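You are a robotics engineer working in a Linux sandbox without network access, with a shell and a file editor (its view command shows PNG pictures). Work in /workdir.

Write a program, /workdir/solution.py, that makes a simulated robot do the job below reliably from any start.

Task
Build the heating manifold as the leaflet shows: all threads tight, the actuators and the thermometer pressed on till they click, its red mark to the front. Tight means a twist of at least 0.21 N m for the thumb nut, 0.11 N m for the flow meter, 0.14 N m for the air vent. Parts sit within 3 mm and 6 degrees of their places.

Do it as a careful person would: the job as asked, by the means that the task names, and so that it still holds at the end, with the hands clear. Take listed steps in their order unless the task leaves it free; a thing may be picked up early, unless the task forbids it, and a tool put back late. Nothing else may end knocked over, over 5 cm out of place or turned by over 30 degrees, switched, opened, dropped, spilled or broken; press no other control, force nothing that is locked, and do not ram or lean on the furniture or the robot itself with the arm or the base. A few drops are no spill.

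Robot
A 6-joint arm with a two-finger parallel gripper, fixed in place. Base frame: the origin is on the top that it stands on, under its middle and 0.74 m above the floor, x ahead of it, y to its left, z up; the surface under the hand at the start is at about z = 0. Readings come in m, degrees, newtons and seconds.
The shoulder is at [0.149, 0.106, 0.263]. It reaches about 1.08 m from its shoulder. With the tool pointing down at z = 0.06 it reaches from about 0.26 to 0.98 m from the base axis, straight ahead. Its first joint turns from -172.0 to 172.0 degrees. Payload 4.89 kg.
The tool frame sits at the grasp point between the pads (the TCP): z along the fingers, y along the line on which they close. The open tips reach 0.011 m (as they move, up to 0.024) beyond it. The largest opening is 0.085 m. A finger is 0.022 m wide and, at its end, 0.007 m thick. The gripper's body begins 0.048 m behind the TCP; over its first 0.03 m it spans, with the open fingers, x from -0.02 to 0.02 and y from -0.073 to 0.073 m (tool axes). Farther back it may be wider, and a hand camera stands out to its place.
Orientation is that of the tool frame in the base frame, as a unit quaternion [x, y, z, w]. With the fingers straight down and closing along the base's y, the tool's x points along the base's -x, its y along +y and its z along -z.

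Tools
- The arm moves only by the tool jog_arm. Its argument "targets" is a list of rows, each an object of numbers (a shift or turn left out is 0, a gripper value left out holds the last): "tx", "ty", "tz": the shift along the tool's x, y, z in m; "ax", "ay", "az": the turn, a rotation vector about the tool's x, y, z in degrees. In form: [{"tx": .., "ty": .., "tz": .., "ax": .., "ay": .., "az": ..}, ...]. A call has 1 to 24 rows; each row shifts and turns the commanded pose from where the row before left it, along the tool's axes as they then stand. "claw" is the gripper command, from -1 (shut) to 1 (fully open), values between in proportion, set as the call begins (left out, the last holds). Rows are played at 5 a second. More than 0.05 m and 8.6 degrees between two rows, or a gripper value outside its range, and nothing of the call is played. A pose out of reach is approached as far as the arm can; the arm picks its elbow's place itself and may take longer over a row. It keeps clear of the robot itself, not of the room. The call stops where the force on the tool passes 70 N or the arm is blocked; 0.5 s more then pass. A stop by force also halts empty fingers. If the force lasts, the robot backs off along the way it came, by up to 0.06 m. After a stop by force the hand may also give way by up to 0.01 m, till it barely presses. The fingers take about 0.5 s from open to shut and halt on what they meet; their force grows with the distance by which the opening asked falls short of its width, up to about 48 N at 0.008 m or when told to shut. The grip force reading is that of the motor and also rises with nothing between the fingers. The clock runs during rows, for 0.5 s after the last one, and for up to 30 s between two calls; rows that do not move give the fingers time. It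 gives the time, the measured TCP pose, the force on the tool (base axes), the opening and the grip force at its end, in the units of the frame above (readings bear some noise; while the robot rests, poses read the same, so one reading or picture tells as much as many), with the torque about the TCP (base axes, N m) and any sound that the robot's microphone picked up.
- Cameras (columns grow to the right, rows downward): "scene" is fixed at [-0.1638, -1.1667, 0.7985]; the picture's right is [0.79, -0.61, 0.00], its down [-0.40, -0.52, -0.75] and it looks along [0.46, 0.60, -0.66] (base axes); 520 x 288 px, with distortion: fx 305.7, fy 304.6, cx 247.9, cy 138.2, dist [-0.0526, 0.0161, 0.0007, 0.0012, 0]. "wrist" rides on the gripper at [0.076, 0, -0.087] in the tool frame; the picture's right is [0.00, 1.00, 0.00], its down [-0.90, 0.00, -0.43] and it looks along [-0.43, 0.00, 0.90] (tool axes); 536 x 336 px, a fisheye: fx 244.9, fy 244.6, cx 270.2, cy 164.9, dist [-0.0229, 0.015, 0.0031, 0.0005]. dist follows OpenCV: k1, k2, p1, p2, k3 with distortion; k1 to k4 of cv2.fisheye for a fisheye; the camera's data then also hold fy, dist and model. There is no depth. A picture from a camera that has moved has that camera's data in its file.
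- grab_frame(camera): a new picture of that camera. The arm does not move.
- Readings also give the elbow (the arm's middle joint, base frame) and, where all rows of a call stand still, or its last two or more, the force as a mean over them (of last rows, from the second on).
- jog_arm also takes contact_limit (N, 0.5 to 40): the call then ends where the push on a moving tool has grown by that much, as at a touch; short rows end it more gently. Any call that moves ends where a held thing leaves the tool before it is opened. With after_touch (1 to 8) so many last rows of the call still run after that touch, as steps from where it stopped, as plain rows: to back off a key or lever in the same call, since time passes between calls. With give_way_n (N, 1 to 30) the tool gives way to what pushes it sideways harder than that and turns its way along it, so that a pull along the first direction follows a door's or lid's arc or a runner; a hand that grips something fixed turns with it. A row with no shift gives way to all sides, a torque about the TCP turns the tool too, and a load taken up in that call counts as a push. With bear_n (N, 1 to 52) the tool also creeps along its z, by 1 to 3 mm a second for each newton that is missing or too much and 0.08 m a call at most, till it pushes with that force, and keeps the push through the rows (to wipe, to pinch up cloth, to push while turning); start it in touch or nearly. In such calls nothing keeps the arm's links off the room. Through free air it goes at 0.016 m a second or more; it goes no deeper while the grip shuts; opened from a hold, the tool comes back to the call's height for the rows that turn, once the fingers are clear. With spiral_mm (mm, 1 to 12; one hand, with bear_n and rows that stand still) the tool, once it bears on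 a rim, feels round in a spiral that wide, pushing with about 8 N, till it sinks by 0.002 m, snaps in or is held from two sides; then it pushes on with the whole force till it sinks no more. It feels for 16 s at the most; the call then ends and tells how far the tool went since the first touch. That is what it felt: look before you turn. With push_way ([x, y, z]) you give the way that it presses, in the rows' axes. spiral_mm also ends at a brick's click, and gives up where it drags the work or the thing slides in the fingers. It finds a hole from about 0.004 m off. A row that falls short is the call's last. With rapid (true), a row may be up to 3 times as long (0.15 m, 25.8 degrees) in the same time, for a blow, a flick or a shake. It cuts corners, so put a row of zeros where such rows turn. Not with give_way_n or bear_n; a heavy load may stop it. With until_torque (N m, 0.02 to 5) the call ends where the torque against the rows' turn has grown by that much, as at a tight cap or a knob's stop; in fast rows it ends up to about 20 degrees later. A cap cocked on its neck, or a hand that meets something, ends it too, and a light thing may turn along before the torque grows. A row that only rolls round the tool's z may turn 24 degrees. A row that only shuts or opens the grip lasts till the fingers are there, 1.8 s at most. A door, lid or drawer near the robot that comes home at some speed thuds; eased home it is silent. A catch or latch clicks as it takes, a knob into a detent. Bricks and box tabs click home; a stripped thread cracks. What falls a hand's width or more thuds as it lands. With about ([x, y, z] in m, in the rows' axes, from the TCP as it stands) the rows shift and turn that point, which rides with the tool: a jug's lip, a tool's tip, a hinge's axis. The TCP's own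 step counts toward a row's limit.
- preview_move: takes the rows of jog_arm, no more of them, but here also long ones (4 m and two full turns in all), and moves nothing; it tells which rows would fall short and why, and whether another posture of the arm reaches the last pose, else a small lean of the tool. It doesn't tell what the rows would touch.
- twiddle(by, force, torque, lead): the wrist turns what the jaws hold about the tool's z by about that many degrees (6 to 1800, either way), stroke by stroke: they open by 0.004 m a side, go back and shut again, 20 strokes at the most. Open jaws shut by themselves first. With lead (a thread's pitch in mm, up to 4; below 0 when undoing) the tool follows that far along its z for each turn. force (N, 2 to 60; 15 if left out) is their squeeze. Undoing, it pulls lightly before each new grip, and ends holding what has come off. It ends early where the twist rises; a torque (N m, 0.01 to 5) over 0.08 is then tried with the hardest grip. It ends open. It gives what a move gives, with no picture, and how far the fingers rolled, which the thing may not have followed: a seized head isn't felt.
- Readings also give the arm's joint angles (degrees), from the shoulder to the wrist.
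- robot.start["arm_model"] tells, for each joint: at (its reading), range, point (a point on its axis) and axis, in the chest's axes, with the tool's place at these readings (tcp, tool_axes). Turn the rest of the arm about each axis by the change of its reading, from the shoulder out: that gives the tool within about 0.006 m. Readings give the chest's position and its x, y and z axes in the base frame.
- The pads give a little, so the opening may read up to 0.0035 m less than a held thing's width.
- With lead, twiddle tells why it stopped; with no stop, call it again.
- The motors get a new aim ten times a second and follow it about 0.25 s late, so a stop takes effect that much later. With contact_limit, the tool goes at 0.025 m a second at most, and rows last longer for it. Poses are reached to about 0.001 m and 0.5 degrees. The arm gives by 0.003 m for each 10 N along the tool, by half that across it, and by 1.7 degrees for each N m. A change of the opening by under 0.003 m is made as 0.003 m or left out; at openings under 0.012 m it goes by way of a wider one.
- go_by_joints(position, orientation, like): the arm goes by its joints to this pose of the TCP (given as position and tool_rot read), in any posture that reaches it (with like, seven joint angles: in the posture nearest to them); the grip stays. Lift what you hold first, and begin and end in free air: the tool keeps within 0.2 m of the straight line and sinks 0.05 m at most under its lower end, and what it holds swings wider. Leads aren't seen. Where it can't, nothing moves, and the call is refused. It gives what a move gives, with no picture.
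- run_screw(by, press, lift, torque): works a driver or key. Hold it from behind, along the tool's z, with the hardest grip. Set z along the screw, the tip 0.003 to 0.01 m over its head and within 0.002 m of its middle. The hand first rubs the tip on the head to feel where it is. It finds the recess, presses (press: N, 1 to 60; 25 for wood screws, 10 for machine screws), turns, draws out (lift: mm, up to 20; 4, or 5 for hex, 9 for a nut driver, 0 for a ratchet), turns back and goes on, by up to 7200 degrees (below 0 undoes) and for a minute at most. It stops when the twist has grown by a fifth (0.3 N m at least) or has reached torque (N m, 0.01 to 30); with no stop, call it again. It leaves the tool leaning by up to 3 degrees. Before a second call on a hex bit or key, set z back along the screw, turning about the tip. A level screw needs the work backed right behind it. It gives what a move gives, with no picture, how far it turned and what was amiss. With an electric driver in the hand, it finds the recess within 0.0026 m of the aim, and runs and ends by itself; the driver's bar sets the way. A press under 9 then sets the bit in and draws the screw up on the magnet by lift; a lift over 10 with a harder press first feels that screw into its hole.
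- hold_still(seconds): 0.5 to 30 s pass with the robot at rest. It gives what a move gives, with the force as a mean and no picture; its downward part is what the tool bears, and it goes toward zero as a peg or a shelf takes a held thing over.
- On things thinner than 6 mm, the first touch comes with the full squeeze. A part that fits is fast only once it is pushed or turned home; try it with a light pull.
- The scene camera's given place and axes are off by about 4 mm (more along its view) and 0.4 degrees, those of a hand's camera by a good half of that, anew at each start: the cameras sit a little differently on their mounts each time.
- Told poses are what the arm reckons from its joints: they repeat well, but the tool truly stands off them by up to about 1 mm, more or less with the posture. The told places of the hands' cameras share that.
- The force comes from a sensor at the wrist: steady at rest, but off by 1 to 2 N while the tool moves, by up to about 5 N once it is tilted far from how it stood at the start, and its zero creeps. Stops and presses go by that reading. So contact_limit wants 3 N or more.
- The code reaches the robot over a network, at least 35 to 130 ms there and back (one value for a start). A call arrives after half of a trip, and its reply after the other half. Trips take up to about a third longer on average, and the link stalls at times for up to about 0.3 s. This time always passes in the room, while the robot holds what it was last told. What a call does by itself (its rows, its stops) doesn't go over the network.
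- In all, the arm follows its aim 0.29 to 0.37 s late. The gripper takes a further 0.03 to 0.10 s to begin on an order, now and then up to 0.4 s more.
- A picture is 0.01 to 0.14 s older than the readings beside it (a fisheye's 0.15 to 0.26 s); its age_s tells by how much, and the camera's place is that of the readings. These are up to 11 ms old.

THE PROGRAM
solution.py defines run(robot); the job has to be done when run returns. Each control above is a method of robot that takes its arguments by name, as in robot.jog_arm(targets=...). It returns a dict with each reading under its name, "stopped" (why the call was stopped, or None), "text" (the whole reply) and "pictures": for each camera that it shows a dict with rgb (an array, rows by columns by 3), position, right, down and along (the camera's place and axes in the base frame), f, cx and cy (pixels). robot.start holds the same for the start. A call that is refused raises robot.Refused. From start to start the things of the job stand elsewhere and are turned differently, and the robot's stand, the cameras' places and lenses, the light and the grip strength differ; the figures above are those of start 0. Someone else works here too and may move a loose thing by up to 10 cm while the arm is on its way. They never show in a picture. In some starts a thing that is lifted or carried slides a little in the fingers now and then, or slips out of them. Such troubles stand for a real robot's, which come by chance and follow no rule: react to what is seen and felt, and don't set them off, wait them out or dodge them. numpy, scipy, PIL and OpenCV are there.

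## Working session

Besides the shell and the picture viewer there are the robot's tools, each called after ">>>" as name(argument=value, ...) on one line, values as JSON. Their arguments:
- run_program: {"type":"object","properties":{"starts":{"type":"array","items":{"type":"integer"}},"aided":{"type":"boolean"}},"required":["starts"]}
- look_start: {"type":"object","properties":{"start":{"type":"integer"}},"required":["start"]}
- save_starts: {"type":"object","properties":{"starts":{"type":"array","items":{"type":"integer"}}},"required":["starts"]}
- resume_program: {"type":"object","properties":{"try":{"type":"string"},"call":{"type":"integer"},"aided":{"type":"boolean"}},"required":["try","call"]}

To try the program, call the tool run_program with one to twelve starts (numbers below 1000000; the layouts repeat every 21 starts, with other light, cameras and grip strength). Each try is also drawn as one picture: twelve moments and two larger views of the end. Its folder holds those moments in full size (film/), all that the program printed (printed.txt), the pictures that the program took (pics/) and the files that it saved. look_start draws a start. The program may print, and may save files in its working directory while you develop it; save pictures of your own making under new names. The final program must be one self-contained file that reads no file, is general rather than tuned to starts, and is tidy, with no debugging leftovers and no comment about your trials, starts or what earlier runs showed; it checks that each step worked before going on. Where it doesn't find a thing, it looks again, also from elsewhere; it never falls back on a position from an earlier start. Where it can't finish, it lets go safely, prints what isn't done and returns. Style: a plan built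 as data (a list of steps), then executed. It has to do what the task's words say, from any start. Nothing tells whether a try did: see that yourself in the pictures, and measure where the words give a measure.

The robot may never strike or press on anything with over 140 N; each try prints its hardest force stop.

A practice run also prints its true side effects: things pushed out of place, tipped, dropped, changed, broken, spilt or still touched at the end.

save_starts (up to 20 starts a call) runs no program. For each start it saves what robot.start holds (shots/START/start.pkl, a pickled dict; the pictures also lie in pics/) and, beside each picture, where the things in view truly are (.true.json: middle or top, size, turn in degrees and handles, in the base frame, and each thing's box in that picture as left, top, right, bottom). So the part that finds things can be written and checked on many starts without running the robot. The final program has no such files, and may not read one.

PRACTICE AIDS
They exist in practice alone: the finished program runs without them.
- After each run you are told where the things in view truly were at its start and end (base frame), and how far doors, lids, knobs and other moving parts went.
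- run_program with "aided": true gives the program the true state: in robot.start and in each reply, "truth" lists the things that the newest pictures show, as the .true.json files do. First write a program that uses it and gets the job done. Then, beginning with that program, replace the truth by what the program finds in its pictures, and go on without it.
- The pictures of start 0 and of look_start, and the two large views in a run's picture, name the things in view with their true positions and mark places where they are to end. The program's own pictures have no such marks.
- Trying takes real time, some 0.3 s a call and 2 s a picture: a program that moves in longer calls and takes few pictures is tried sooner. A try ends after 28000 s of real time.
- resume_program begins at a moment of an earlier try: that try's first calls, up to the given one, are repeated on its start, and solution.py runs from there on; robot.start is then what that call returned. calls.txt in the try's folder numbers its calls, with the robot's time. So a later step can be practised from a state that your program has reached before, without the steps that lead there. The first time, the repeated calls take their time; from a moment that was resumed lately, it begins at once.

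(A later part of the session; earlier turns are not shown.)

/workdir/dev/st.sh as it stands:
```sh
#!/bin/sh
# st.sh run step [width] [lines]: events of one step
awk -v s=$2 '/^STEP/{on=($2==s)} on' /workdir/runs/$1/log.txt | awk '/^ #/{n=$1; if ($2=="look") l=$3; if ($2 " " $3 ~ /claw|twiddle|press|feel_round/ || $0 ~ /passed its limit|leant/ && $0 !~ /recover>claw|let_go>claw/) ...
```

View /workdir/runs/032_start99/film.png

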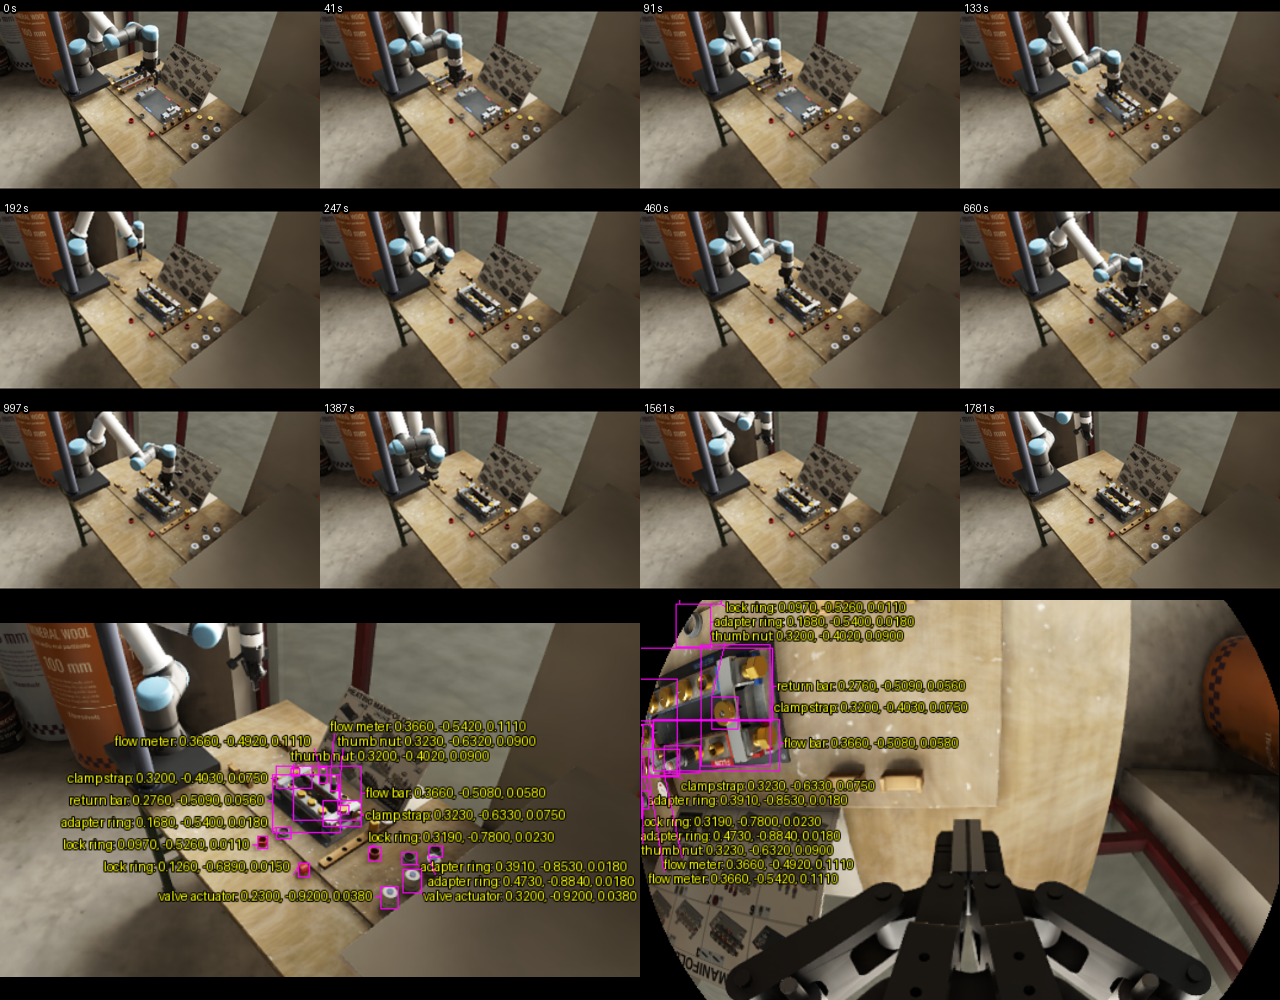

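```bash
cd /workdir; cat src/60_job.py
```

```text
# ---------------------------------------------------------------- the job

LOOKOUTS = ((450, -300, 480), (300, -550, 480), (550, 50, 480), (400, 350, 480))
SURVEYS = ((90, ((0, 420), (0, 220), (-150, -20), (-150, -300), (70, -300))),
           (180, ((100, -450), (-200, -450), (-280, -150), (0, -120), (-250, 250), (100, 400))))
HOVER = 18.0
ATTEMPTS = 10


class Job:
    def __init__(self, robot):
        self.arm, self.bench = Arm(robot), None
        self.held, self.in_hand, self.width, self.askew = None, None, None, False
        self.setbacks, self.before = Counter(), []

    # ---- getting about and looking around

    def travel(self, goal, opening=None):
        arm, bench = self.arm, self.bench
        body = Body(max(arm.opening, opening or 0), apply(self.in_hand, self.held.kind.skin[::3]) if self.held else None)
        crowd, headroom = bench.crowd(without=[self.held]), 70 + 60 * self.setbacks[Bumped]
        detours = [directly, functools.partial(by_way_of, apply(bench.kit, -40 * X))]
        if self.held and self.held.kind not in BARS:
            detours.insert(0, functools.partial(skirting, bench.plate.T))
        ways = (itertools.islice(routes(arm.aim, goal, body, crowd, detours, margin, headroom, 30 if self.held else 46), 0, None, 3) for margin in (15, 5))
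        try:
            for poses in itertools.chain.from_iterable(ways):
                if arm.can_follow(poses):
                    return arm.follow(poses, opening)
            raise NoWay("there is no clear way")
        except (NoWay, Bumped):
            bench.barred.append(goal)
            raise

    def look_at(self, point, distance, bearing, plumb=1):
        """A view of a point in a list, which is empty if the camera can't get there."""
        crowd, screens = self.bench.crowd(without=[self.held]), self.bench.supports.solids
        for T in itertools.islice(vantages(point, distance, bearing, plumb, crowd, screens), 4):
            with contextlib.suppress(NoWay):
                self.travel(T, None if self.held else 0)
                return [self.arm.look()]
        return []

    def look_around(self, point, distance):
        bearing = heading(self.arm.aim[:3, 0])
        return self.look_at(point, distance, bearing) + self.look_at(point, distance, bearing + 100)

    def find_kit(self):
        """Finds the plate from high up and measures it from close by. Returns the close views."""
        arm = self.arm
        arm.swing_to(max(arm.reply["joint angles"][0], -80))
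        arm.follow(glide(arm.aim, raised(arm.aim, 400)), opening=0, rest=0)
        for lookout in LOOKOUTS:
            arm.follow(glide(arm.aim, rolled(np.array(lookout, float), -Z, 0)))
            rough = find_plate([arm.look()])
            if rough is None or not in_reach(rolled(apply(rough, Z * 340), -Z, 0)):
                continue
            arm.follow(glide(arm.aim, rolled(apply(rough, Z * 340), -Z, -45)))
            kit = find_plate([arm.look()])
            if kit is not None and np.linalg.norm(kit[:3, 3] - rough[:3, 3]) < 40:
                break
        else:
            raise Setback("the base plate is nowhere to be seen")
        arm.follow(glide(arm.aim, rolled(apply(kit, Z * 150), -Z, -135)))
        views = [arm.look()]
        for roll in (-45, 45, 135):
            arm.roll_to(roll)
            views.append(arm.look())
        sighting = Sighting(views, PLATE, kit, Crowd(ROBOT_STAND), most=4)
        kit = max((sighting.fit(T, (8, 8, 0, 0, 0, 3), (10, 6, 3)) for T in both_ways(PLATE, [kit])), key=sighting.score)
        kit, arm.mount = calibrate(views, kit)
        arm.gains, self.bench = white_balance(views, kit), Bench(kit)
        for view in views:
            view.rebalance(arm.gains)
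        return views

    def overview(self):
        return self.look_at(self.bench.plate.middle, 290, heading(self.bench.kit[:3, 0]), plumb=3)

    def changes(self):
        """The overview taken again, showing only what has changed since the last step was done."""
        for old in self.before:
            with contextlib.suppress(NoWay):
                self.travel(old.tool, 0)
                self.arm.steer(old.tool)
                return [self.arm.look().without(old, 280)]
        return []

    def find_manifold(self):
        self.bench.relocate_manifold(self.look_at(self.bench.plate.middle, 330, heading(self.arm.aim[:3, 0])))

    def survey(self, wanted, views=()):
        """Looks over the table, and again from elsewhere, till the wanted parts are known."""
        bench = self.bench
        for bearing, spots in SURVEYS:
            bench.things = [thing for thing in bench.things if thing.seated or thing.kind not in wanted or thing.score > SURE]
            views = list(views) + sum((self.look_at(apply(bench.kit, (x, y, 20)), 330, heading(bench.kit[:3, 0]) + bearing) for x, y in spots), [])
            bench.search(views, wanted)
            if not bench.missing(wanted):
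                return

    def find_again(self, step, thing, point):
        """Looks for a part on its seat, where something has changed, around a point and at last all over the table."""
        bench, stations, views = self.bench, self.stations(step), self.changes()
        wanted, spots = {thing.kind: PARTS[thing.kind]}, bench.newcomer(thing.kind, views) + [point]
        bare, expected = bench.is_bare(thing, stations[0], views), thing.seated
        known, close = [other for other in bench.things if other is not thing], []
        for count, spot in enumerate(spots, 1):
            bench.things = list(known)
            close += self.look_around(spot, 200 + 90 * (thing.kind.long or spot is point))
            visited = apply(inverse(bench.kit), spots[:count])[:, :2]
            extent = np.c_[visited.min(0) - 200, visited.max(0) + 200]
            seated = not bare and bench.sits(thing, stations, close, LIKELY)
            if seated and (expected or thing.score > SURE) or not bench.search(views + close, wanted, extent) and seated:
                return bench.things.append(thing)
            if any(other.score > FAIRLY_SURE - leeway(thing.kind) for other in bench.things[len(known):]):
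                return
        self.survey(wanted, views + close)

    # ---- taking and putting

    def placing(self, step, thing, in_hand, width, roll):
        """The cost and the tool pose for bringing a part to its halt with a given hold, or (None, None)."""
        if angle_between(in_hand[:3, 2], -Z) > step.kind.most_lean + (3 if self.held else 0):
            return None, None
        places = [shifted(self.seat(step), Z * step.halt) @ spin for spin in spins(step.kind.symmetry)]
        return plan_placing(thing, in_hand, width, places, step.entry - step.halt + HOVER, self.bench, -60 if isinstance(step.finish, Screw) else roll)

    def cost_of_use(self, step, thing, grip):
        """What it takes to go on with a hold: setting the part in place, or else putting it down to take it anew."""
        cost = self.placing(step, thing, inverse(grip.tool), grip.width, 0)[0]
        return cost if cost is not None else next((rest[0] for rest in rests_for(thing.kind, grip.tool, grip.width)), None)

    def best_grasp(self, step, thing):
        plan = functools.partial(plan_grasp, thing, self.bench, self.arm.aim, functools.partial(self.cost_of_use, step, thing))
        return plan() or plan(step=4)

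    def approach(self, step, thing):
        """Brings the open hand before a part and makes sure of how that lies. Returns the grasp, or None if there is none."""
        arm, bench, views = self.arm, self.bench, []
        for _ in range(8):
            grasp = self.best_grasp(step, thing)
            before = grasp and grasp.tool @ pose(-Z * STAND_OFF)
            if len(views) < 2 and (grasp is None or views and thing.tilt > 4):
                views += self.look_at(thing.middle, 175, heading(arm.aim[:3, 0]) + 100 * len(views))
            elif grasp is None:
                return None
            elif views and alike(arm.aim, before, 10, 20):
                if not alike(arm.aim, before, 2, 2) or abs(arm.opening - grasp.opening) > 2:
                    arm.follow(glide(arm.aim, before), grasp.opening)
                return grasp
            else:
                with contextlib.suppress(NoWay):
                    self.travel(before, grasp.opening)
                    views.append(arm.look())
            if views and not bench.refresh(thing, views):
                views = self.look_around(thing.middle, 260)
                if not bench.refresh(thing, views):
                    self.find_again(step, thing, thing.middle)
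                    raise Setback("it isn't where it was")
        return None

    def take(self, thing, grasp):
        arm, self.width, self.askew = self.arm, grasp.grip.width, False
        tips = apply(grasp.tool, Body(self.width).fingers)
        low = np.min(tips[:, 2] - self.bench.supports.tops(tips, tips[:, 2].min() + 2)) < 4
        short = arm.advance(grasp.tool, grasp.tool[:3, 2], 8, 3 * low)
        if short < 3:
            if low or short > 1:  # the tips reach farther as they close
                arm.back_off(1)
            arm.claw(self.width - thing.kind.squeeze)
        if not arm.holds(self.width):
            self.bench.barred.append(grasp.tool @ pose(-Z * STAND_OFF))
            arm.claw(grasp.opening)
            arm.withdraw(grasp.tool @ pose(-Z * STAND_OFF))
            raise Missed("the fingers missed it")
        self.held, self.in_hand = thing, pose((inverse(arm.T) @ grasp.tool)[:3, 3] * (1, 0, 1)) @ inverse(grasp.grip.tool)
        self.lift_out((grasp.lifted - grasp.tool)[:3, 3])

    def lift_out(self, lift):
        """Lifts the held part by a shift, and feels its way farther up till it is clear of what it lay on."""
        arm, thing, crowd = self.arm, self.held, self.bench.crowd(without=[self.held])
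        if not thing.seated:
            arm.follow([shifted(arm.aim, lift * share) for share in (0.2, 0.5, 1)], rest=0)
        elif arm.feel_to(shifted(arm.aim, lift), limit=12):
            self.let_go(30)
            raise Setback("it is stuck on its seat")
        thing.seated = False
        for _ in range(4):
            if crowd.clearance(apply(arm.aim @ self.in_hand, thing.kind.skin), 2) >= 2 or arm.feel_to(shifted(arm.aim, Z * 15), 5, 20):
                break
        self.check_grip()

    def fetch(self, step):
        for thing in self.bench.loose(step.kind):
            grasp = self.approach(step, thing)
            if grasp is not None:
                return self.take(thing, grasp)
        self.bench.barred.clear()
        for thing in self.bench.loose(step.kind):
            push = plan_push(thing, self.bench, self.arm.aim, functools.partial(self.cost_of_use, step, thing))
            if push and not thing.seated:
                self.push(thing, *push)
                raise Setback("it had to be pushed out of a tight place")
        raise Missed("there is none that the hand can get at")

    def push(self, thing, start, shift):
        """Gently pushes a part along with the shut fingers."""
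        arm, gap = self.arm, PUSH_GAP * unit(shift)
        self.travel(shifted(start, Z * 40), 0)
        if not arm.feel_to(start):
            arm.feel_to(shifted(start, gap + shift), step=5, limit=8)
            thing.T = shifted(thing.T, unit(shift) * max(0, ((arm.T - start)[:3, 3] - gap) @ unit(shift)))
        arm.withdraw(shifted(arm.T, Z * 40 - gap / 2))

    def let_go(self, lift):
        """Opens the fingers and draws them up along the faces that they held."""
        here = self.arm.T
        self.held.T, self.held = here @ self.in_hand, None
        self.arm.claw(self.width + 8)
        self.arm.withdraw(shifted(here, lift * unit(Z - here[2, 1] * here[:3, 1])))

    def put_down(self, step):
        """Puts the held part on a free place, as upright as may be."""
        thing = self.held
        places = plan_resting(thing, self.in_hand, self.width, self.bench, self.arm.aim, functools.partial(self.cost_of_use, step, thing))
        for T in itertools.islice(places, 4):
            with contextlib.suppress(NoWay):
                self.travel(shifted(T, Z * 20))
                self.check_grip()
                self.arm.feel_to(shifted(T, -Z * 12))
                self.let_go(30)
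                if thing.tilt < 75 and 0 in thing.kind.rests and thing.kind not in BARS:
                    thing.T = self.bench.righted(thing.kind, thing.T)
                return
        raise Setback("there is no place to put it down")

    def check_grip(self):
        if not self.arm.grips():
            raise Setback("it slipped in the fingers")
        if not self.arm.holds(self.width):
            self.width, self.askew = self.arm.opening + 0.5, True

    def check_hold(self, view):
        """Corrects the part's pose in the hand from a picture."""
        self.check_grip()
        kind = self.held.kind
        T = fit_held(view, kind, view.tool @ self.in_hand, tip_reach(self.width))
        T = toward_mark(view, T) if kind is THERMOMETER else T
        if T is None:
            raise Jammed("its mark doesn't show")
        self.held.T, self.in_hand = T, inverse(view.tool) @ T

    def insert(self, step):
        """Brings the held part over its seat and down to its halt. False if that can't be done with this hold."""
        arm, depth = self.arm, step.entry - step.halt
        for looks in range(4):
            goal = self.placing(step, self.held, self.in_hand, self.width, roll_of(arm.aim))[1]
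            if goal is None or self.askew:
                return False
            hover = shifted(goal, Z * (depth + HOVER))
            if looks and alike(arm.aim, hover, 3, 5):
                break
            self.travel(hover)
            view = arm.look()
            self.check_hold(view)
            if not self.bench.track_manifold(view, self.host(step), self.held) and not looks:
                self.find_manifold()
        short, entered = arm.advance(goal, -Z, depth + 3.5, 4, self.in_hand[:3, 3]), True
        if depth < 3:  # its height doesn't tell whether it is in the hole or on the rim
            entered = arm.feel_round(4)
        elif short > 3.5:
            arm.feel_round(3)
            arm.feel_to(shifted(arm.aim, Z * (goal[2, 3] - 4 - arm.aim[2, 3])))
        self.check_grip()
        if not entered or self.askew or arm.T[2, 3] - goal[2, 3] > 3.5:
            above = shifted(arm.T, Z * (hover[2, 3] - arm.T[2, 3]))
            if entered or not arm.feel_to(above, limit=20):  # a thread that has caught holds it back
                arm.withdraw(above)
                raise Jammed("it doesn't go in")
        self.held.T, self.held.seated = goal @ self.in_hand, True
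        return True

    # ---- making fast

    def reach_down(self, point, opening, roll):
        """Comes straight down till the finger tips are at a point. Returns how far above it a touch stopped them."""
        goal = rolled(point + Z * tip_reach(opening), -Z, roll)
        self.travel(shifted(goal, Z * 35), opening)
        return self.arm.advance(goal, -Z, 14)

    def screw(self, step, thing):
        arm, (width, low, _) = self.arm, thing.kind.hold
        if self.held:
            tips = apply(inverse(self.in_hand), Z * tip_reach(self.width))
            if angle_between(self.in_hand[:3, 2], -Z) > 4 or np.linalg.norm(tips[:2]) > 2 or tips[2] > low + 3:
                self.let_go(35)
        risen = np.clip((thing.T - self.seat(step))[2, 3], 0, step.halt)
        if not self.held and self.reach_down(apply(self.seat(step), Z * (risen + low + 1)), width + 10, -60) > 3:
            arm.withdraw(shifted(arm.T, Z * 35))
            raise Loose("the fingers met something")
        self.held = None
        for _ in range(math.ceil(step.halt / step.finish.lead / 2.5) + 1):
            text = arm.twiddle(by=900, force=15, torque=step.finish.torque, lead=step.finish.lead)["text"]
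            if "stopped" in text:
                break
        arm.claw(width + 10)
        arm.withdraw(shifted(arm.T, Z * 50))
        if "rose to the torque" not in text:
            raise Loose("it doesn't come tight")

    def press(self, step, thing):
        arm = self.arm
        if self.held:
            arm.press(20)
            self.let_go(45)
        if "snap" not in arm.sounds:
            self.reach_down(apply(self.seat(step), Z * thing.kind.skin[:, 2].max()), 0, roll_of(arm.aim))
            above = shifted(arm.T, Z * 35)
            for force in step.finish.forces:
                if "snap" not in arm.sounds:
                    arm.press(force)
            arm.withdraw(above)
        if "snap" not in arm.sounds:
            raise Loose("it doesn't click")

    def confirm(self, step, thing):
        """Makes sure by eye that a part is on its seat."""
        home = min((self.seat(step) @ spin for spin in spins(step.kind.symmetry)), key=lambda T: -T[:3, 0] @ thing.T[:3, 0])
        bench, point = self.bench, home[:3, 3]
        there = bench.sits(thing, [home], [self.arm.look()], LIKELY - 0.05) or bench.sits(thing, [home], self.look_around(point, 220), LIKELY - 0.1)
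        changes = self.changes()
        if not there or bench.is_bare(thing, home, changes):
            thing.seated = True
            raise Loose("it isn't on its seat")
        thing.T, self.before = thing.T if step.kind.long else home, changes
        bench.mark_fitted(thing)

    # ---- the steps

    def host(self, step):
        return next(thing for thing in self.bench.built if thing.kind is step.host)

    def seat(self, step):
        return self.host(step).T @ step.seat

    def stations(self, step):
        """Poses of a part on its way from its halt to its seat."""
        return [shifted(self.seat(step), Z * height) for height in np.linspace(step.halt, 0, math.ceil(step.halt / 3) + 1)]

    def attempt(self, step):
        """One go at a step. False if the part had to be put down first."""
        if not self.held and not self.bench.loose(step.kind):
            self.survey({step.kind: PARTS[step.kind]})
        thing = self.held or next(iter(self.bench.loose(step.kind)), None)
        if thing is None:
            raise Missed("it is nowhere to be seen")
        if not thing.seated or self.due(Loose) or step.kind is THERMOMETER and not self.setbacks[Loose]:
            if not self.held:
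                self.fetch(step)
            thing = self.held
            if self.due(Jammed) or not self.insert(step):
                self.put_down(step)
                return False
        if isinstance(step.finish, Screw):
            self.screw(step, thing)
        elif isinstance(step.finish, Press):
            self.press(step, thing)
        elif self.held:
            self.let_go(step.entry + HOVER + 10)
        self.confirm(step, thing)
        return True

    def due(self, trouble):
        """Whether a trouble has come twice since it was last seen to, so that another way is called for."""
        twice = self.setbacks[trouble] >= 2
        if twice:
            del self.setbacks[trouble]
        return twice

    def recover(self, step, setback):
        """Takes stock after a setback."""
        arm, bench = self.arm, self.bench
        if isinstance(setback, Bumped):
            arm.feel_to(shifted(arm.aim, Z * 50), step=5, limit=15)
            self.find_manifold()
        if self.held:
            arm.follow([arm.aim] * 3)
            if arm.grips():
                return self.check_grip()
            thing, self.held = self.held, None
            point = apply(arm.T @ self.in_hand, thing.kind.middle) * (1, 1, 0)
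            arm.claw(self.width + 6)
            arm.withdraw(shifted(arm.T, Z * 25))
            self.find_again(step, thing, point)
        elif self.due(Missed):
            bench.things = [thing for thing in bench.things if thing.fitted or thing.seated]
            self.survey(PARTS)
        for thing in bench.loose(step.kind):
            if thing.seated and self.setbacks[Loose]:
                self.find_again(step, thing, thing.middle)

    def do(self, step):
        """Tries a step till it is done."""
        self.setbacks.clear()
        self.arm.sounds, self.bench.barred, upset = "", [], None
        for _ in range(ATTEMPTS):
            try:
                if upset:
                    self.recover(step, upset)
                upset, self.before = None, self.before or self.overview()
                if self.attempt(step):
                    return
            except Setback as setback:
                print(f"{step.kind.name}: {setback}")
                self.setbacks[type(setback)] += 1
                upset = setback
            if self.setbacks[Bumped] > 2:
                break
        raise Setback(f"the {step.kind.name} could not be fitted")

    def stand_clear(self, step):
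        """Sets down what is held and lifts the hand away."""
        arm = self.arm
        with contextlib.suppress(Setback):
            if self.held:
                self.put_down(step)
        with contextlib.suppress(Setback):
            if self.held:
                arm.feel_to(shifted(arm.aim, -Z * arm.aim[2, 3]), step=5)
                self.let_go(30)
        with contextlib.suppress(Setback):
            arm.follow(glide(arm.aim, shifted(arm.aim, Z * 40)))
            arm.follow(glide(arm.aim, raised(arm.aim, 260)))


def run(robot):
    job, left = Job(robot), list(PLAN)
    try:
        job.survey(PARTS, job.find_kit())
        while left:
            job.do(left[0])
            left.pop(0)
    except (Setback, OutOfTime, robot.Refused) as trouble:
        print(f"Stopped: {trouble}. Not fitted:", ", ".join(step.kind.name for step in left))
    job.stand_clear(left[0] if left else None)
```

```bash
cd /workdir; awk '/^STEP/{on=($2==6)} on' runs/032_start99/log.txt | head -40 | cut -c1-260; echo; dev/st.sh 032_start99 7 220 30; echo; dev/st.sh 032_start99 8 220 20
```

```text
STEP 6 flow meter cpu 74
 #218 t706 fetch>approach>travel>follow [-119.6, -194.2, 110.7] r60 l0 F [-0.0, 0.0, -0.0] w35.9/0 
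 #219 look 41 fetch>approach
  refresh flow meter 0.63 [-124.0, -199.0, 49.0] no truth
 #220 t708 fetch>approach>follow [-124.4, -199.1, 111.1] r60 l0 F [-0.0, 0.0, -1.0] w35.9/0 
 #221 t710 fetch>take>advance>feel_to [-123.6, -199.5, 80.9] r60 l0 F [-1.0, 1.0, -1.0] w35.9/0 
 #222 t712 fetch>take>advance>feel_to [-123.5, -199.7, 66.7] r60 l0 F [-1.0, 0.0, -0.0] w35.9/0 
 #223 t714 fetch>take>claw [-123.4, -199.7, 66.7] r60 l0 F [-1.0, 0.0, -0.0] w21.1/43 
 #224 t716 fetch>take>lift_out>follow [-123.5, -199.5, 86.3] r60 l0 F [-1.0, 0.0, -2.0] w21.1/44 
  took lean 0 cost 0 in hand [-0.3, 0.0, 47.7]
 #226 t722 insert>travel>follow [70.5, 25.4, 150.4] r-51 l0 F [-1.0, 0.0, -1.0] w20.7/44 
 #227 t723 insert>travel>follow [44.8, 25.2, 151.1] r-57 l0 F [-1.0, 0.0, -1.0] w20.7/44 
 #228 look 42 insert
  hold [-7.9, 1.2, 49.0] lean 0.2 no truth
  host True [44.62, -0.23, 41.2] 90.32 no truth
 #230 t725 insert>travel>follow [36.5, 26.0, 152.2] r-58 l0 F [-1.0, 0.0, -1.0] w20.7/44 
 #231 look 43 insert
  hold [-8.0, 1.2, 48.7] lean 0.1 no truth
  host True [44.76, -0.13, 41.2] 90.34 no truth
 #232 t727 insert>advance>feel_to [36.4, 26.0, 146.4] r-58 l0 F [-1.0, -0.0, -1.0] w20.7/44 
 #233 t729 insert>advance>feel_to [37.0, 25.5, 135.4] r-58 l0 F [-1.0, -0.0, 0.0] w20.7/44 stopped in row 8: touch
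 #234 t736 insert>feel_round>press [32.7, 26.2, 127.3] r-58 l0 F [-1.0, 1.0, 7.0] w20.7/44 the tool went since the first touch: [-0.0044, 0.0009, -0.008] ; stopped in row 5: it sank and bears again, or is held from two sides; the commanded pose is now the meas
 #235 t737 screw>let_go>claw [32.7, 26.2, 127.3] r-58 l0 F [-1.0, 0.0, -0.0] w29.6/0 
 #236 t739 screw>let_go>withdraw>follow [32.6, 26.4, 162.6] r-58 l0 F [-1.0, -0.0, -1.0] w29.6/0 
 #238 t740 screw>reach_down>travel>follow [44.6, 25.3, 163.3] r-60 l0 F [-1.0, 0.0, -1.0] w32.6/0 
 #239 t742 screw>reach_down>advance>feel_to [44.5, 24.9, 148.2] r-60 l0 F [-2.0, 0.0, -1.0] w32.6/0 
 #240 t744 screw>reach_down>advance>feel_to [44.6, 25.0, 128.8] r-60 l0 F [-1.0, 0.0, 0.0] w32.6/0 
 #241 t747 screw>twiddle [44.6, 25.0, 128.7] r-60 l0 F [-1.0, 0.0, -0.0] w0.0/35 fingers rolled: 0.0 ; strokes: 0 ; stopped: the jaws are shut, and hold nothing
 #242 t748 screw>claw [44.6, 25.0, 128.7] r-60 l0 F [-1.0, 0.0, -0.0] w31.8/0 
 #243 t750 screw>withdraw>follow [44.1, 24.5, 178.7] r-60 l0 F [-1.0, 0.0, -2.0] w31.8/0 
SAYS flow meter: it doesn't come tight
 #245 t755 recover>find_again>changes>travel>follow [-47.1, -21.1, 231.4] r55 l25 F [-1.0, 0.0, -1.0] w0.0/35 
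 #246 t756 recover>find_again>changes>steer>follow [-47.9, -20.3, 231.3] r55 l25 F [-0.0, -0.0, -1.0] w0.0/35 
 #247 look 44 recover>find_again>changes
  newcomer [[-5.0, 76.0, 16.0]]
  bare
 #249 t758 recover>find_again>look_around>look_at>travel>follow [7.0, 84.0, 161.8] r75 l0 F [-1.0, -1.0, -0.0] w0.0/35 
 #250 look 45 recover>find_again>look_around>look_at
 #252 t762 recover>find_again>look_around>look_at>travel>follow [-14.7, 87.6, 161.9] r-27 l0 F [-1.0, -0.0, -1.0] w0.0/35 
 #253 look 46 recover>find_again>look_around>look_at

STEP 7 flow meter cpu 87
 v51 r 0.83 [2,-196,49] no truth
 #284 t894 take>claw [2.5,-196,66.4] r55 l0 F [-1,0,0] w21.1/44 
 took lean 0 cost 0 in hand [-0.1,0,47.4]
 hold [5.2,1.8,43.2] lean 0.4 no truth
 host True [43.9,0.17,41.2] 90.36 no truth
 hold [4.9,1.9,42.8] lean 0.7 no truth
 host True [44.08,0.37,41.2] 90.39 no truth
 #296 t919 insert>feel_round>press [44.5,-26.2,133.6] r-59 l1 F [-1,0,7] w21.1/44 the tool went since the first touch: [-0.0031,0.0019,-0.0016] ; stopped in row 5: it sank and bears again,or is held from two sides; 
!! it doesn't go in
 hold [5.3,1.3,45.4] lean 1.0 no truth
 host True [43.12,1.55,41.2] 90.56 no truth
 hold [5.1,1.4,45] lean 1.1 no truth
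 host True [43.37,1.59,41.2] 90.56 no truth
 #307 t937 insert>feel_round>press [46.6,-23.9,134.7] r-59 l2 F [-2,0,7] w20.7/44 the tool went since the first touch: [-0.0007,0.002,-0.0013] ; stopped in row 5: it sank and bears again,or is held from two sides; 
 #308 t938 screw>let_go>claw [46.7,-23.9,134.6] r-59 l2 F [-1,0,-1] w29.6/0 
 #314 t997 screw>twiddle [47.5,-23.7,129.7] r121 l1 F [-1,0,-1] w31.4/0 fingers rolled: 900.0 ; strokes: 6
 #315 t1029 screw>twiddle [47.4,-23.7,128.9] r67 l1 F [-1,0,-2] w31.4/0 fingers rolled: 153.0 ; strokes: 4 ; stopped: the twist at the wrist rose to the torque asked for
 #316 t1030 screw>claw [47.4,-23.7,128.9] r67 l1 F [-1,1,-2] w31.4/0 
 confirm 0.57 no truth 

STEP 8 flow meter cpu 92
 v58 r 0.76 [2,72,30] no truth
 v59 r 0.69 [1,71,29] no truth
!! there is none that the hand can get at
 v60 r 0.71 [-1,74,31] no truth
 v61 r 0.73 [0,71,24] no truth
!! there is none that the hand can get at
 v66 search 5 missing ['flow meter'] valve 0.86 [-90,-401,37] t0 | thermo 0.80 [121,-195,28] t0 | lock r 0.80 [0,-260,23] t0 | adapte 0.80 [72,-333,18] t0 | adapte 0.78 [154,-363,18] t0 | lock r 0.77 [-223,-6,11] t0 | ai
 v72 search 11 missing ['flow meter'] valve 0.86 [-90,-401,37] t0 | thermo 0.80 [121,-195,28] t0 | lock r 0.80 [0,-260,23] t0 | adapte 0.80 [72,-333,18] t0 | adapte 0.78 [154,-363,18] t0 | lock r 0.77 [-223,-6,11] t0 | a
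 v77 search 5 missing ['flow meter'] 
 v83 search 11 missing ['flow meter'] 
!! it is nowhere to be seen
 v88 search 5 missing ['flow meter'] 
 v94 search 11 missing ['flow meter'] 
!! it is nowhere to be seen
 v99 search 5 missing ['flow meter'] valve 0.85 [-90,-401,37] t0 | valve 0.80 [91,-399,37] t0 | adapte 0.80 [71,-333,18] t0 | thermo 0.80 [121,-195,28] t0 | adapte 0.79 [153,-363,18] t0 | lock r 0.78 [0,-260,23] t0 | air
 v105 search 11 missing ['flow meter'] valve 0.85 [-90,-401,37] t0 | valve 0.80 [91,-399,37] t0 | adapte 0.80 [71,-333,18] t0 | thermo 0.80 [121,-195,28] t0 | adapte 0.79 [153,-363,18] t0 | lock r 0.78 [0,-260,23] t0 | a
 v110 search 5 missing ['flow meter'] 
 v116 search 11 missing ['flow meter'] 
!! it is nowhere to be seen
```

```bash
cd /workdir; cat src/40_arm.py; cat src/25_plan.py
```

```text
# ---------------------------------------------------------------- the arm

SHOULDER = np.array([60.0, 0.0, 263.0])
SIDE_STEP, WRIST_STEP, HAND_LENGTH = 134.0, 100.0, 242.0
SPAN = (168.0, 806.0)
MAX_ROLL = 160.0
PATIENCE = 3600.0


class Posture:
    """How the arm stands when its TCP is at p and the fingers point along way."""

    def __init__(self, p, way):
        wrist = p - HAND_LENGTH * way - SHOULDER
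        first = math.atan2(wrist[1], wrist[0]) - math.asin(min(1.0, SIDE_STEP / math.hypot(wrist[0], wrist[1])))
        out, left = np.array([math.cos(first), math.sin(first), 0]), np.array([-math.sin(first), math.cos(first), 0])
        step = unit(np.array([-way[2] * left[1], way[2] * left[0], way[0] * left[1] - way[1] * left[0]]))
        joint = wrist - WRIST_STEP * step
        self.zero_roll = -step
        self.links = SHOULDER + np.array([wrist, (wrist + joint) / 2, joint, joint - left * SIDE_STEP / 2, joint - left * SIDE_STEP])
        from_pole, span = math.degrees(first) + 103 + 0.02 * max(0, wrist @ out - 300), math.hypot(joint @ out, joint[2])
        self.possible = from_pole > 0 and joint @ out > 60 and SPAN[0] < span < SPAN[1]
        self.strain = 3 * max(0, 8 - from_pole) + 0.3 * max(0, SPAN[0] + 25 - span, span + 25 - SPAN[1])


def roll_of(T):
    """The last joint's angle at a tool pose."""
    zero = Posture(T[:3, 3], T[:3, 2]).zero_roll
    return math.degrees(math.atan2(-zero @ T[:3, 1], zero @ T[:3, 0]))


def rolled(p, way, roll):
    """The tool pose at p that points along way with the last joint at roll."""
    x = turn(way * roll) @ Posture(p, way).zero_roll
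    return pose(p, np.array([x, np.cross(way, x), way]).T)


def in_reach(T):
    return Posture(T[:3, 3], T[:3, 2]).possible


def strain(T):
    """A cost for poses near the arm's limits."""
    return Posture(T[:3, 3], T[:3, 2]).strain


def alike(A, B, distance, angle):
    return np.linalg.norm((A - B)[:3, 3]) < distance and np.linalg.norm(turn_of(A[:3, :3].T @ B[:3, :3])) < angle


def reachable(T):
    return in_reach(T) and abs(roll_of(T)) <= MAX_ROLL


def between(A, B, shares):
    """Poses on the straight line from A to B; the last joint turns the way that keeps it in its range."""
    first, last, tilt = roll_of(A), roll_of(B), turn_of(swing(A[:3, 2], B[:3, 2]))
    return [rolled(A[:3, 3] + s * (B - A)[:3, 3], turn(s * tilt) @ A[:3, 2], first + s * (last - first)) for s in shares]


def glide(A, B, step=46.0, bend=8.0):
    """Poses that lead from A to B by no more than a step and a bend at a time."""
    count = max(1, math.ceil(np.linalg.norm(B[:3, 3] - A[:3, 3]) / step))
    while True:
        poses = between(A, B, np.linspace(0, 1, count + 1))
        most = max(np.linalg.norm(turn_of(a[:3, :3].T @ b[:3, :3])) for a, b in zip(poses, poses[1:]))
        if most <= bend:
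            return poses[1:]
        count = math.ceil(count * most / bend)


def rows_through(start, poses):
    steps = [inverse(a) @ b for a, b in zip([start] + poses, poses)]
    return [dict(zip(("tx", "ty", "tz", "ax", "ay", "az"), np.round(np.r_[step[:3, 3] / 1000, turn_of(step[:3, :3])], 7).tolist()))
            for step in steps]


class Setback(Exception):
    """Something did not go as planned; the step may be tried anew."""


class NoWay(Setback):
    """The arm can't get to a pose."""


class Bumped(Setback):
    """The arm met something on its way."""


class Missed(Setback):
    """A part could not be taken."""


class Jammed(Setback):
    """A part does not go down onto its seat."""


class Loose(Setback):
    """A part on its seat could not be made fast."""


class OutOfTime(Exception):
    """The job has taken far longer than it should."""


class Arm:
    """The robot's controls in mm and degrees, with the commanded pose kept track of."""

    def __init__(self, robot):
        self.robot = robot
        self.mount, self.gains = np.eye(4), np.ones(3)
        self.sounds, self.deadline = "", robot.start["clock"] + PATIENCE
        self._note(robot.start)
        self.aim = self.T

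    def _note(self, reply):
        self.reply = reply
        self.T = pose(np.array(reply["position"]) * 1000, Rotation.from_quat(reply["tool_rot"]).as_matrix())
        self.opening, self.squeeze = reply["opening"] * 1000, reply["grip_force"]
        self.force = np.array(reply.get("mean force", reply["force"]), float)
        self.sounds += str(reply.get("heard", ""))
        if reply["clock"] > self.deadline:
            self.deadline = math.inf
            raise OutOfTime("the time is up")
        return reply

    def twiddle(self, **arguments):
        reply = self._note(self.robot.twiddle(**arguments))
        self.aim = self.T
        return reply

    def can_follow(self, poses):
        some = [poses[k] for k in np.unique(np.linspace(0, len(poses) - 1, 24).round().astype(int))]
        return "fall short" not in self.robot.preview_move(targets=rows_through(self.aim, some))["text"]

    def jog(self, poses, opening=None, **options):
        """Plays a row for each pose. Returns why it stopped early, or None."""
        if opening is not None:
            options["claw"] = float(np.clip(opening / 42.5 - 1, -1, 1))
        for first in range(0, len(poses), 24):
            some = poses[first:first + 24]
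            reply = self._note(self.robot.jog_arm(targets=rows_through(self.aim, some), **options))
            stopped = reply["stopped"] or ("out of reach" if "out of reach" in reply["text"] else None)
            self.aim = self.T if stopped or "bear_n" in options else some[-1]
            if stopped and "left the tool" in stopped:
                raise Setback("it slipped out of the fingers")
            if stopped:
                return stopped

    def follow(self, poses, opening=None, rest=1):
        stopped = self.jog(poses + [poses[-1]] * rest, opening)
        if stopped:
            raise Bumped("the arm " + stopped)

    def steer(self, T):
        """Goes to T from where the tool really stands."""
        self.aim = self.T
        self.follow(glide(self.aim, T, step=15))

    def withdraw(self, T):
        """Goes straight to T; after a push, that takes a second go."""
        self.follow(glide(self.aim, T, step=15))
        if np.linalg.norm((self.T - T)[:3, 3]) > 2:
            self.steer(T)

    def feel_to(self, T, step=2.5, limit=5):
        """Moves to T till there is a touch, and tells whether there was one."""
        return bool(self.jog(glide(self.aim, T, step, 3) + [T], contact_limit=limit))

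    def back_off(self, by):
        """Rises at least that far from where the tool stands."""
        self.aim, goal = self.T, self.T[2, 3] + by
        for _ in range(3):
            if self.T[2, 3] < goal:
                self.follow([shifted(self.aim, Z * (goal + 0.4 - self.T[2, 3]))])

    def advance(self, goal, way, free, beyond=0.0, point=(0, 0, 0)):
        """Feels its way along a line to goal and beyond. Returns how far short of goal it ends.

        Up to free mm before goal, it pauses to steer a point of the tool onto its line."""
        for left in free + np.array([6.5, 3.5, 1.5, 0]):
            self.aim = self.T
            touched = self.feel_to(shifted(goal, -way * left), 5)
            if touched or np.linalg.norm(np.cross(apply(goal, point) - apply(self.T, point), way)) < 0.35:
                break
        if not touched:
            self.feel_to(shifted(self.aim, way * ((goal - self.T)[:3, 3] @ way + beyond)))
        return (goal - self.T)[:3, 3] @ way

    def roll_to(self, roll):
        """Turns the last joint alone."""
        by = roll - roll_of(self.aim)
        self.follow([self.aim @ flat(0, 0, 0, by * s) for s in np.linspace(0, 1, math.ceil(abs(by) / 23.5) + 2)[1:]])

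    def swing_to(self, angle):
        """Turns the first joint alone."""
        by = angle - self.reply["joint angles"][0]
        self.follow([flat(*SHOULDER, by * s) @ pose(-SHOULDER) @ self.aim for s in np.linspace(0, 1, math.ceil(abs(by) / 2.5) + 2)[1:]], rest=0)

    def press(self, force, **options):
        """Pushes straight down with a force."""
        return self.jog([self.aim] * 5, bear_n=force, push_way=(-self.aim[2, :3]).tolist(), **options)

    def feel_round(self, width):
        """Feels for a hole in a spiral, and tells whether the held part is in one."""
        return "sank" in (self.press(10, spiral_mm=width) or "")

    def claw(self, opening):
        self.jog([self.aim] * 2, opening)

    def grips(self):
        return self.squeeze > 8

    def holds(self, width):
        return self.grips() and -4.5 < self.opening - width < 2.5

    def look(self):
        return View(self.robot.grab_frame(camera="wrist")["pictures"]["wrist"], self.mount, self.gains, self.T, self.opening)
# ---------------------------------------------------------------- the plan
# A step brings a part to its seat, given in the frame of its host. Coming down, the part meets what it
# goes over at the height entry above the seat and comes to a halt at halt; from there it may have to be
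# screwed or pressed home.

Step = namedtuple("Step", "kind host seat entry halt finish", defaults=(0, None))
Screw = namedtuple("Screw", "lead torque")
Press = namedtuple("Press", "forces")
CLICK = Press((32, 42, 52))

PLAN = [
    Step(FLOW_BAR, PLATE, flat(45, 0, 41.2, 90), entry=20),
    Step(RETURN_BAR, PLATE, flat(-45, 0, 41.2, 90), entry=20),
    *[Step(STRAP, PLATE, flat(0, y, 69.2), entry=22) for y in (115, -115)],
    *[Step(NUT, PLATE, flat(0, y, 82), entry=15, halt=7.5, finish=Screw(1.25, 0.36)) for y in (115, -115)],
    *[Step(METER, FLOW_BAR, flat(x, 0, 39), entry=7, halt=6, finish=Screw(2, 0.24)) for x in CIRCUITS],
    *[Step(LOCK_RING, FLOW_BAR, flat(x, 0, 36), entry=65) for x in CIRCUITS],
    Step(VENT, RETURN_BAR, flat(75, 0, 39), entry=7, halt=6, finish=Screw(2, 0.28)),
    Step(THERMOMETER, FLOW_BAR, flat(75, 0, 39.7, 90), entry=12, halt=11, finish=CLICK),
    *[Step(ADAPTER, RETURN_BAR, flat(x, 0, 36), entry=15) for x in CIRCUITS],
    *[Step(ACTUATOR, RETURN_BAR, flat(x, 0, 40), entry=11, halt=2, finish=CLICK) for x in CIRCUITS],
]
PARTS = Counter(step.kind for step in PLAN)
```

```bash
cd /workdir; dev/st.sh 032_start109 5 220 50; echo; dev/st.sh 032_start130 5 220 50; echo; dev/st.sh 032_start130 7 220 30; echo; dev/st.sh 032_start110 7 220 30; echo;  dev/st.sh 032_start94 12 220 30
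```

```text
STEP 5 thumb nut cpu 68
 v34 r 0.77 [179,-225,15] no truth
 v35 r 0.80 [181,-226,13] no truth
 v36 r 0.83 [181,-226,12] no truth
 #171 t460 take>claw [170.1,-229.1,45.2] r-11 l24 F [1,0,1] w10.0/41 
 took lean 90 cost 134.75 in hand [0.3,-11,34.4]
 #178 t481 put_down>let_go>claw [237.6,374.3,29.8] r-143 l60 F [0,-1,1] w18.5/0 
!! there is no clear way
!! there is no clear way
!! there is no clear way
!! there is no clear way
!! there is no clear way
!! there is no clear way
!! there is no clear way
!! there is no clear way
!! there is no clear way
SAYS Stopped: the thumb nut could not be fitted. Not fitted: thumb nut,flow meter,flow meter,flow meter,lock ring,lock ring,lock ring,air vent,thermometer,adapter ring,adapter ring,adapter ring,valve actuator,valve actua
SAYS cpu 91

STEP 5 thumb nut cpu 61
 v34 r 0.81 [180,-224,14] no truth
 v35 r 0.83 [181,-224,14] no truth
 v36 r 0.83 [181,-224,14] no truth
 #185 t473 take>claw [170,-227.1,49.6] r-10 l23 F [0,-1,0] w0.0/36 
 #186 t474 take>claw [170,-227.1,49.5] r-10 l23 F [0,-1,0] w23.9/0 
!! the fingers missed it
 v37 r 0.72 [186,-222,14] no truth
 v38 r 0.72 [186,-222,14] no truth
!! it had to be pushed out of a tight place
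 v39 r 0.69 [191,-234,15] no truth
 v40 r 0.70 [192,-234,14] no truth
 v41 r 0.76 [191,-234,14] no truth
 v42 r 0.76 [191,-234,14] no truth
 #216 t541 take>claw [188.7,-235.5,34.5] r-103 l16 F [0,-1,1] w27.2/42 
 took lean 105 cost 132 in hand [10.4,0,18.7]
 #222 t555 put_down>let_go>claw [-11.9,242.8,41.3] r-135 l45 F [1,-2,1] w37.2/0 
 v43 r 0.77 [-11,243,20] no truth
 #233 t570 take>claw [-11.3,242.5,43.2] r-129 l0 F [0,0,0] w29.3/43 
 took lean 0 cost 0 in hand [-0.5,0,31.2]
 hold [-1,-0.4,31] lean 0.3 no truth
 host True [0.45,0.6,0] -0.08 no truth
 #241 t638 screw>twiddle [-0.4,-114.3,118] r117 l1 F [0,0,0] w44.0/0 fingers rolled: 900.0 ; strokes: 6
 #242 t700 screw>twiddle [-0.1,-114.4,115.4] r117 l1 F [0,0,0] w43.5/0 fingers rolled: 900.0 ; strokes: 6
 #243 t736 screw>twiddle [-0.1,-114.2,114.4] r86 l1 F [0,1,0] w41.6/0 fingers rolled: 347.0 ; strokes: 4 ; stopped: the twist at the wrist rose to the torque asked for
 #244 t738 screw>claw [-0.1,-114.2,114.4] r86 l1 F [0,1,0] w38.4/0 
 confirm 0.81 no truth 

STEP 7 flow meter cpu 93
 v51 r 0.84 [-119,-195,50] no truth
 #287 t874 take>claw [-119.5,-195.3,67] r61 l0 F [0,1,1] w20.9/44 
 took lean 0 cost 0 in hand [0.4,0,47.9]
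 hold [-0.5,0.1,47.9] lean 0.7 no truth
 host True [44.75,1.97,41.2] 90.17 no truth
 #298 t907 insert>feel_round>press [44,-22.6,133.5] r-59 l1 F [0,0,7] w20.9/44 the tool went since the first touch: [-0.0004,0.0003,-0.0002]
!! it doesn't go in
 hold [-1.6,-0.1,48.4] lean 1.5 no truth
 host True [43.49,2.91,41.2] 90.19 no truth
 #311 t926 insert>feel_round>press [43,-21.7,133.7] r-58 l1 F [-1,1,7] w20.9/44 the tool went since the first touch: [-0.0002,0.0001,0] ; stopped in row 5: it sank and bears again,or is held from two sides; 
 #312 t979 screw>twiddle [43.3,-21.8,128.8] r122 l1 F [0,0,0] w31.6/0 fingers rolled: 900.0 ; strokes: 6
 #313 t1011 screw>twiddle [43.3,-21.1,127.4] r6 l1 F [0,1,0] w31.6/0 fingers rolled: 154.0 ; strokes: 4 ; stopped: the twist at the wrist rose to the torque asked for
 #314 t1012 screw>claw [43.3,-21.1,127.4] r6 l1 F [0,1,0] w31.6/0 
 confirm 0.68 no truth 

STEP 7 flow meter cpu 117
 v62 r 0.78 [-120,-195,50] no truth
 #334 t941 take>claw [-119.9,-195.2,66.8] r61 l0 F [0,0,1] w20.8/34 
 took lean 0 cost 0 in hand [0.3,0,47.8]
 hold [0.1,0.4,48.1] lean 0.7 no truth
 host True [44.95,0.73,41.2] 90.06 no truth
 #342 t971 insert>feel_round>press [47.7,-21.6,133.4] r-59 l0 F [0,-1,8] w20.8/33 the tool went since the first touch: [0.0023,0.0028,-0.0006]
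!! it doesn't go in
 hold [0.1,0.2,48.2] lean 1.3 no truth
 host True [46.4,3.23,41.2] 90.83 no truth
 hold [0.1,0.1,48] lean 1.6 no truth
 host True [46.34,3.22,41.2] 90.89 no truth
 #358 t993 insert>feel_round>press [48.2,-21.6,133.5] r-57 l1 F [0,0,8] w20.8/33 the tool went since the first touch: [-0.0002,0.0001,0] ; stopped in row 5: it sank and bears again,or is held from two sides; 
 #359 t1046 screw>twiddle [47.7,-21.7,128.7] r123 l1 F [0,-1,1] w31.6/0 fingers rolled: 900.0 ; strokes: 6
 #360 t1077 screw>twiddle [47.3,-21.8,128] r69 l1 F [0,-1,0] w31.6/0 fingers rolled: 155.0 ; strokes: 4 ; stopped: the twist at the wrist rose to the torque asked for
 #361 t1078 screw>claw [47.3,-21.8,128] r69 l1 F [0,-1,0] w31.6/0 
 confirm 0.65 no truth 

STEP 12 air vent cpu 70
 v60 r 0.80 [60,-195,48] no truth
 #331 t1118 take>claw [59.7,-195.1,74.1] r59 l0 F [-1,0,0] w30.1/30 
 took lean 0 cost 0 in hand [-0.1,0,55]
 hold [-1.1,-0.1,54.4] lean 1.4 no truth
 host True [-45.18,0.8,41.2] 89.90 no truth
 #340 t1150 insert>feel_round>press [-45.9,77.1,140.4] r-68 l2 F [-1,-1,6] w30.1/30 the tool went since the first touch: [-0.0011,0.0008,-0.0005]
!! it doesn't go in
 hold [-2.2,0,54.5] lean 2.8 no truth
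 host True [-47.02,2.02,41.2] 90.33 no truth
 #353 t1172 insert>feel_round>press [-47.3,77.1,140.2] r-65 l2 F [-1,0,7] w30.1/29 the tool went since the first touch: [-0.0002,0.0001,0] ; stopped in row 5: it sank and bears again,or is held from two sides; 
 #354 t1229 screw>twiddle [-46.9,77.7,135.9] r115 l2 F [-1,0,-1] w44.8/0 fingers rolled: 900.0 ; strokes: 6
 #355 t1254 screw>twiddle [-46.8,77.3,135.1] r66 l3 F [0,1,-1] w44.8/0 fingers rolled: 167.0 ; strokes: 3 ; stopped: the twist at the wrist rose to the torque asked for
 #356 t1256 screw>claw [-46.8,77.3,135] r66 l3 F [0,1,0] w40.0/0 
 confirm 0.73 no truth 
```

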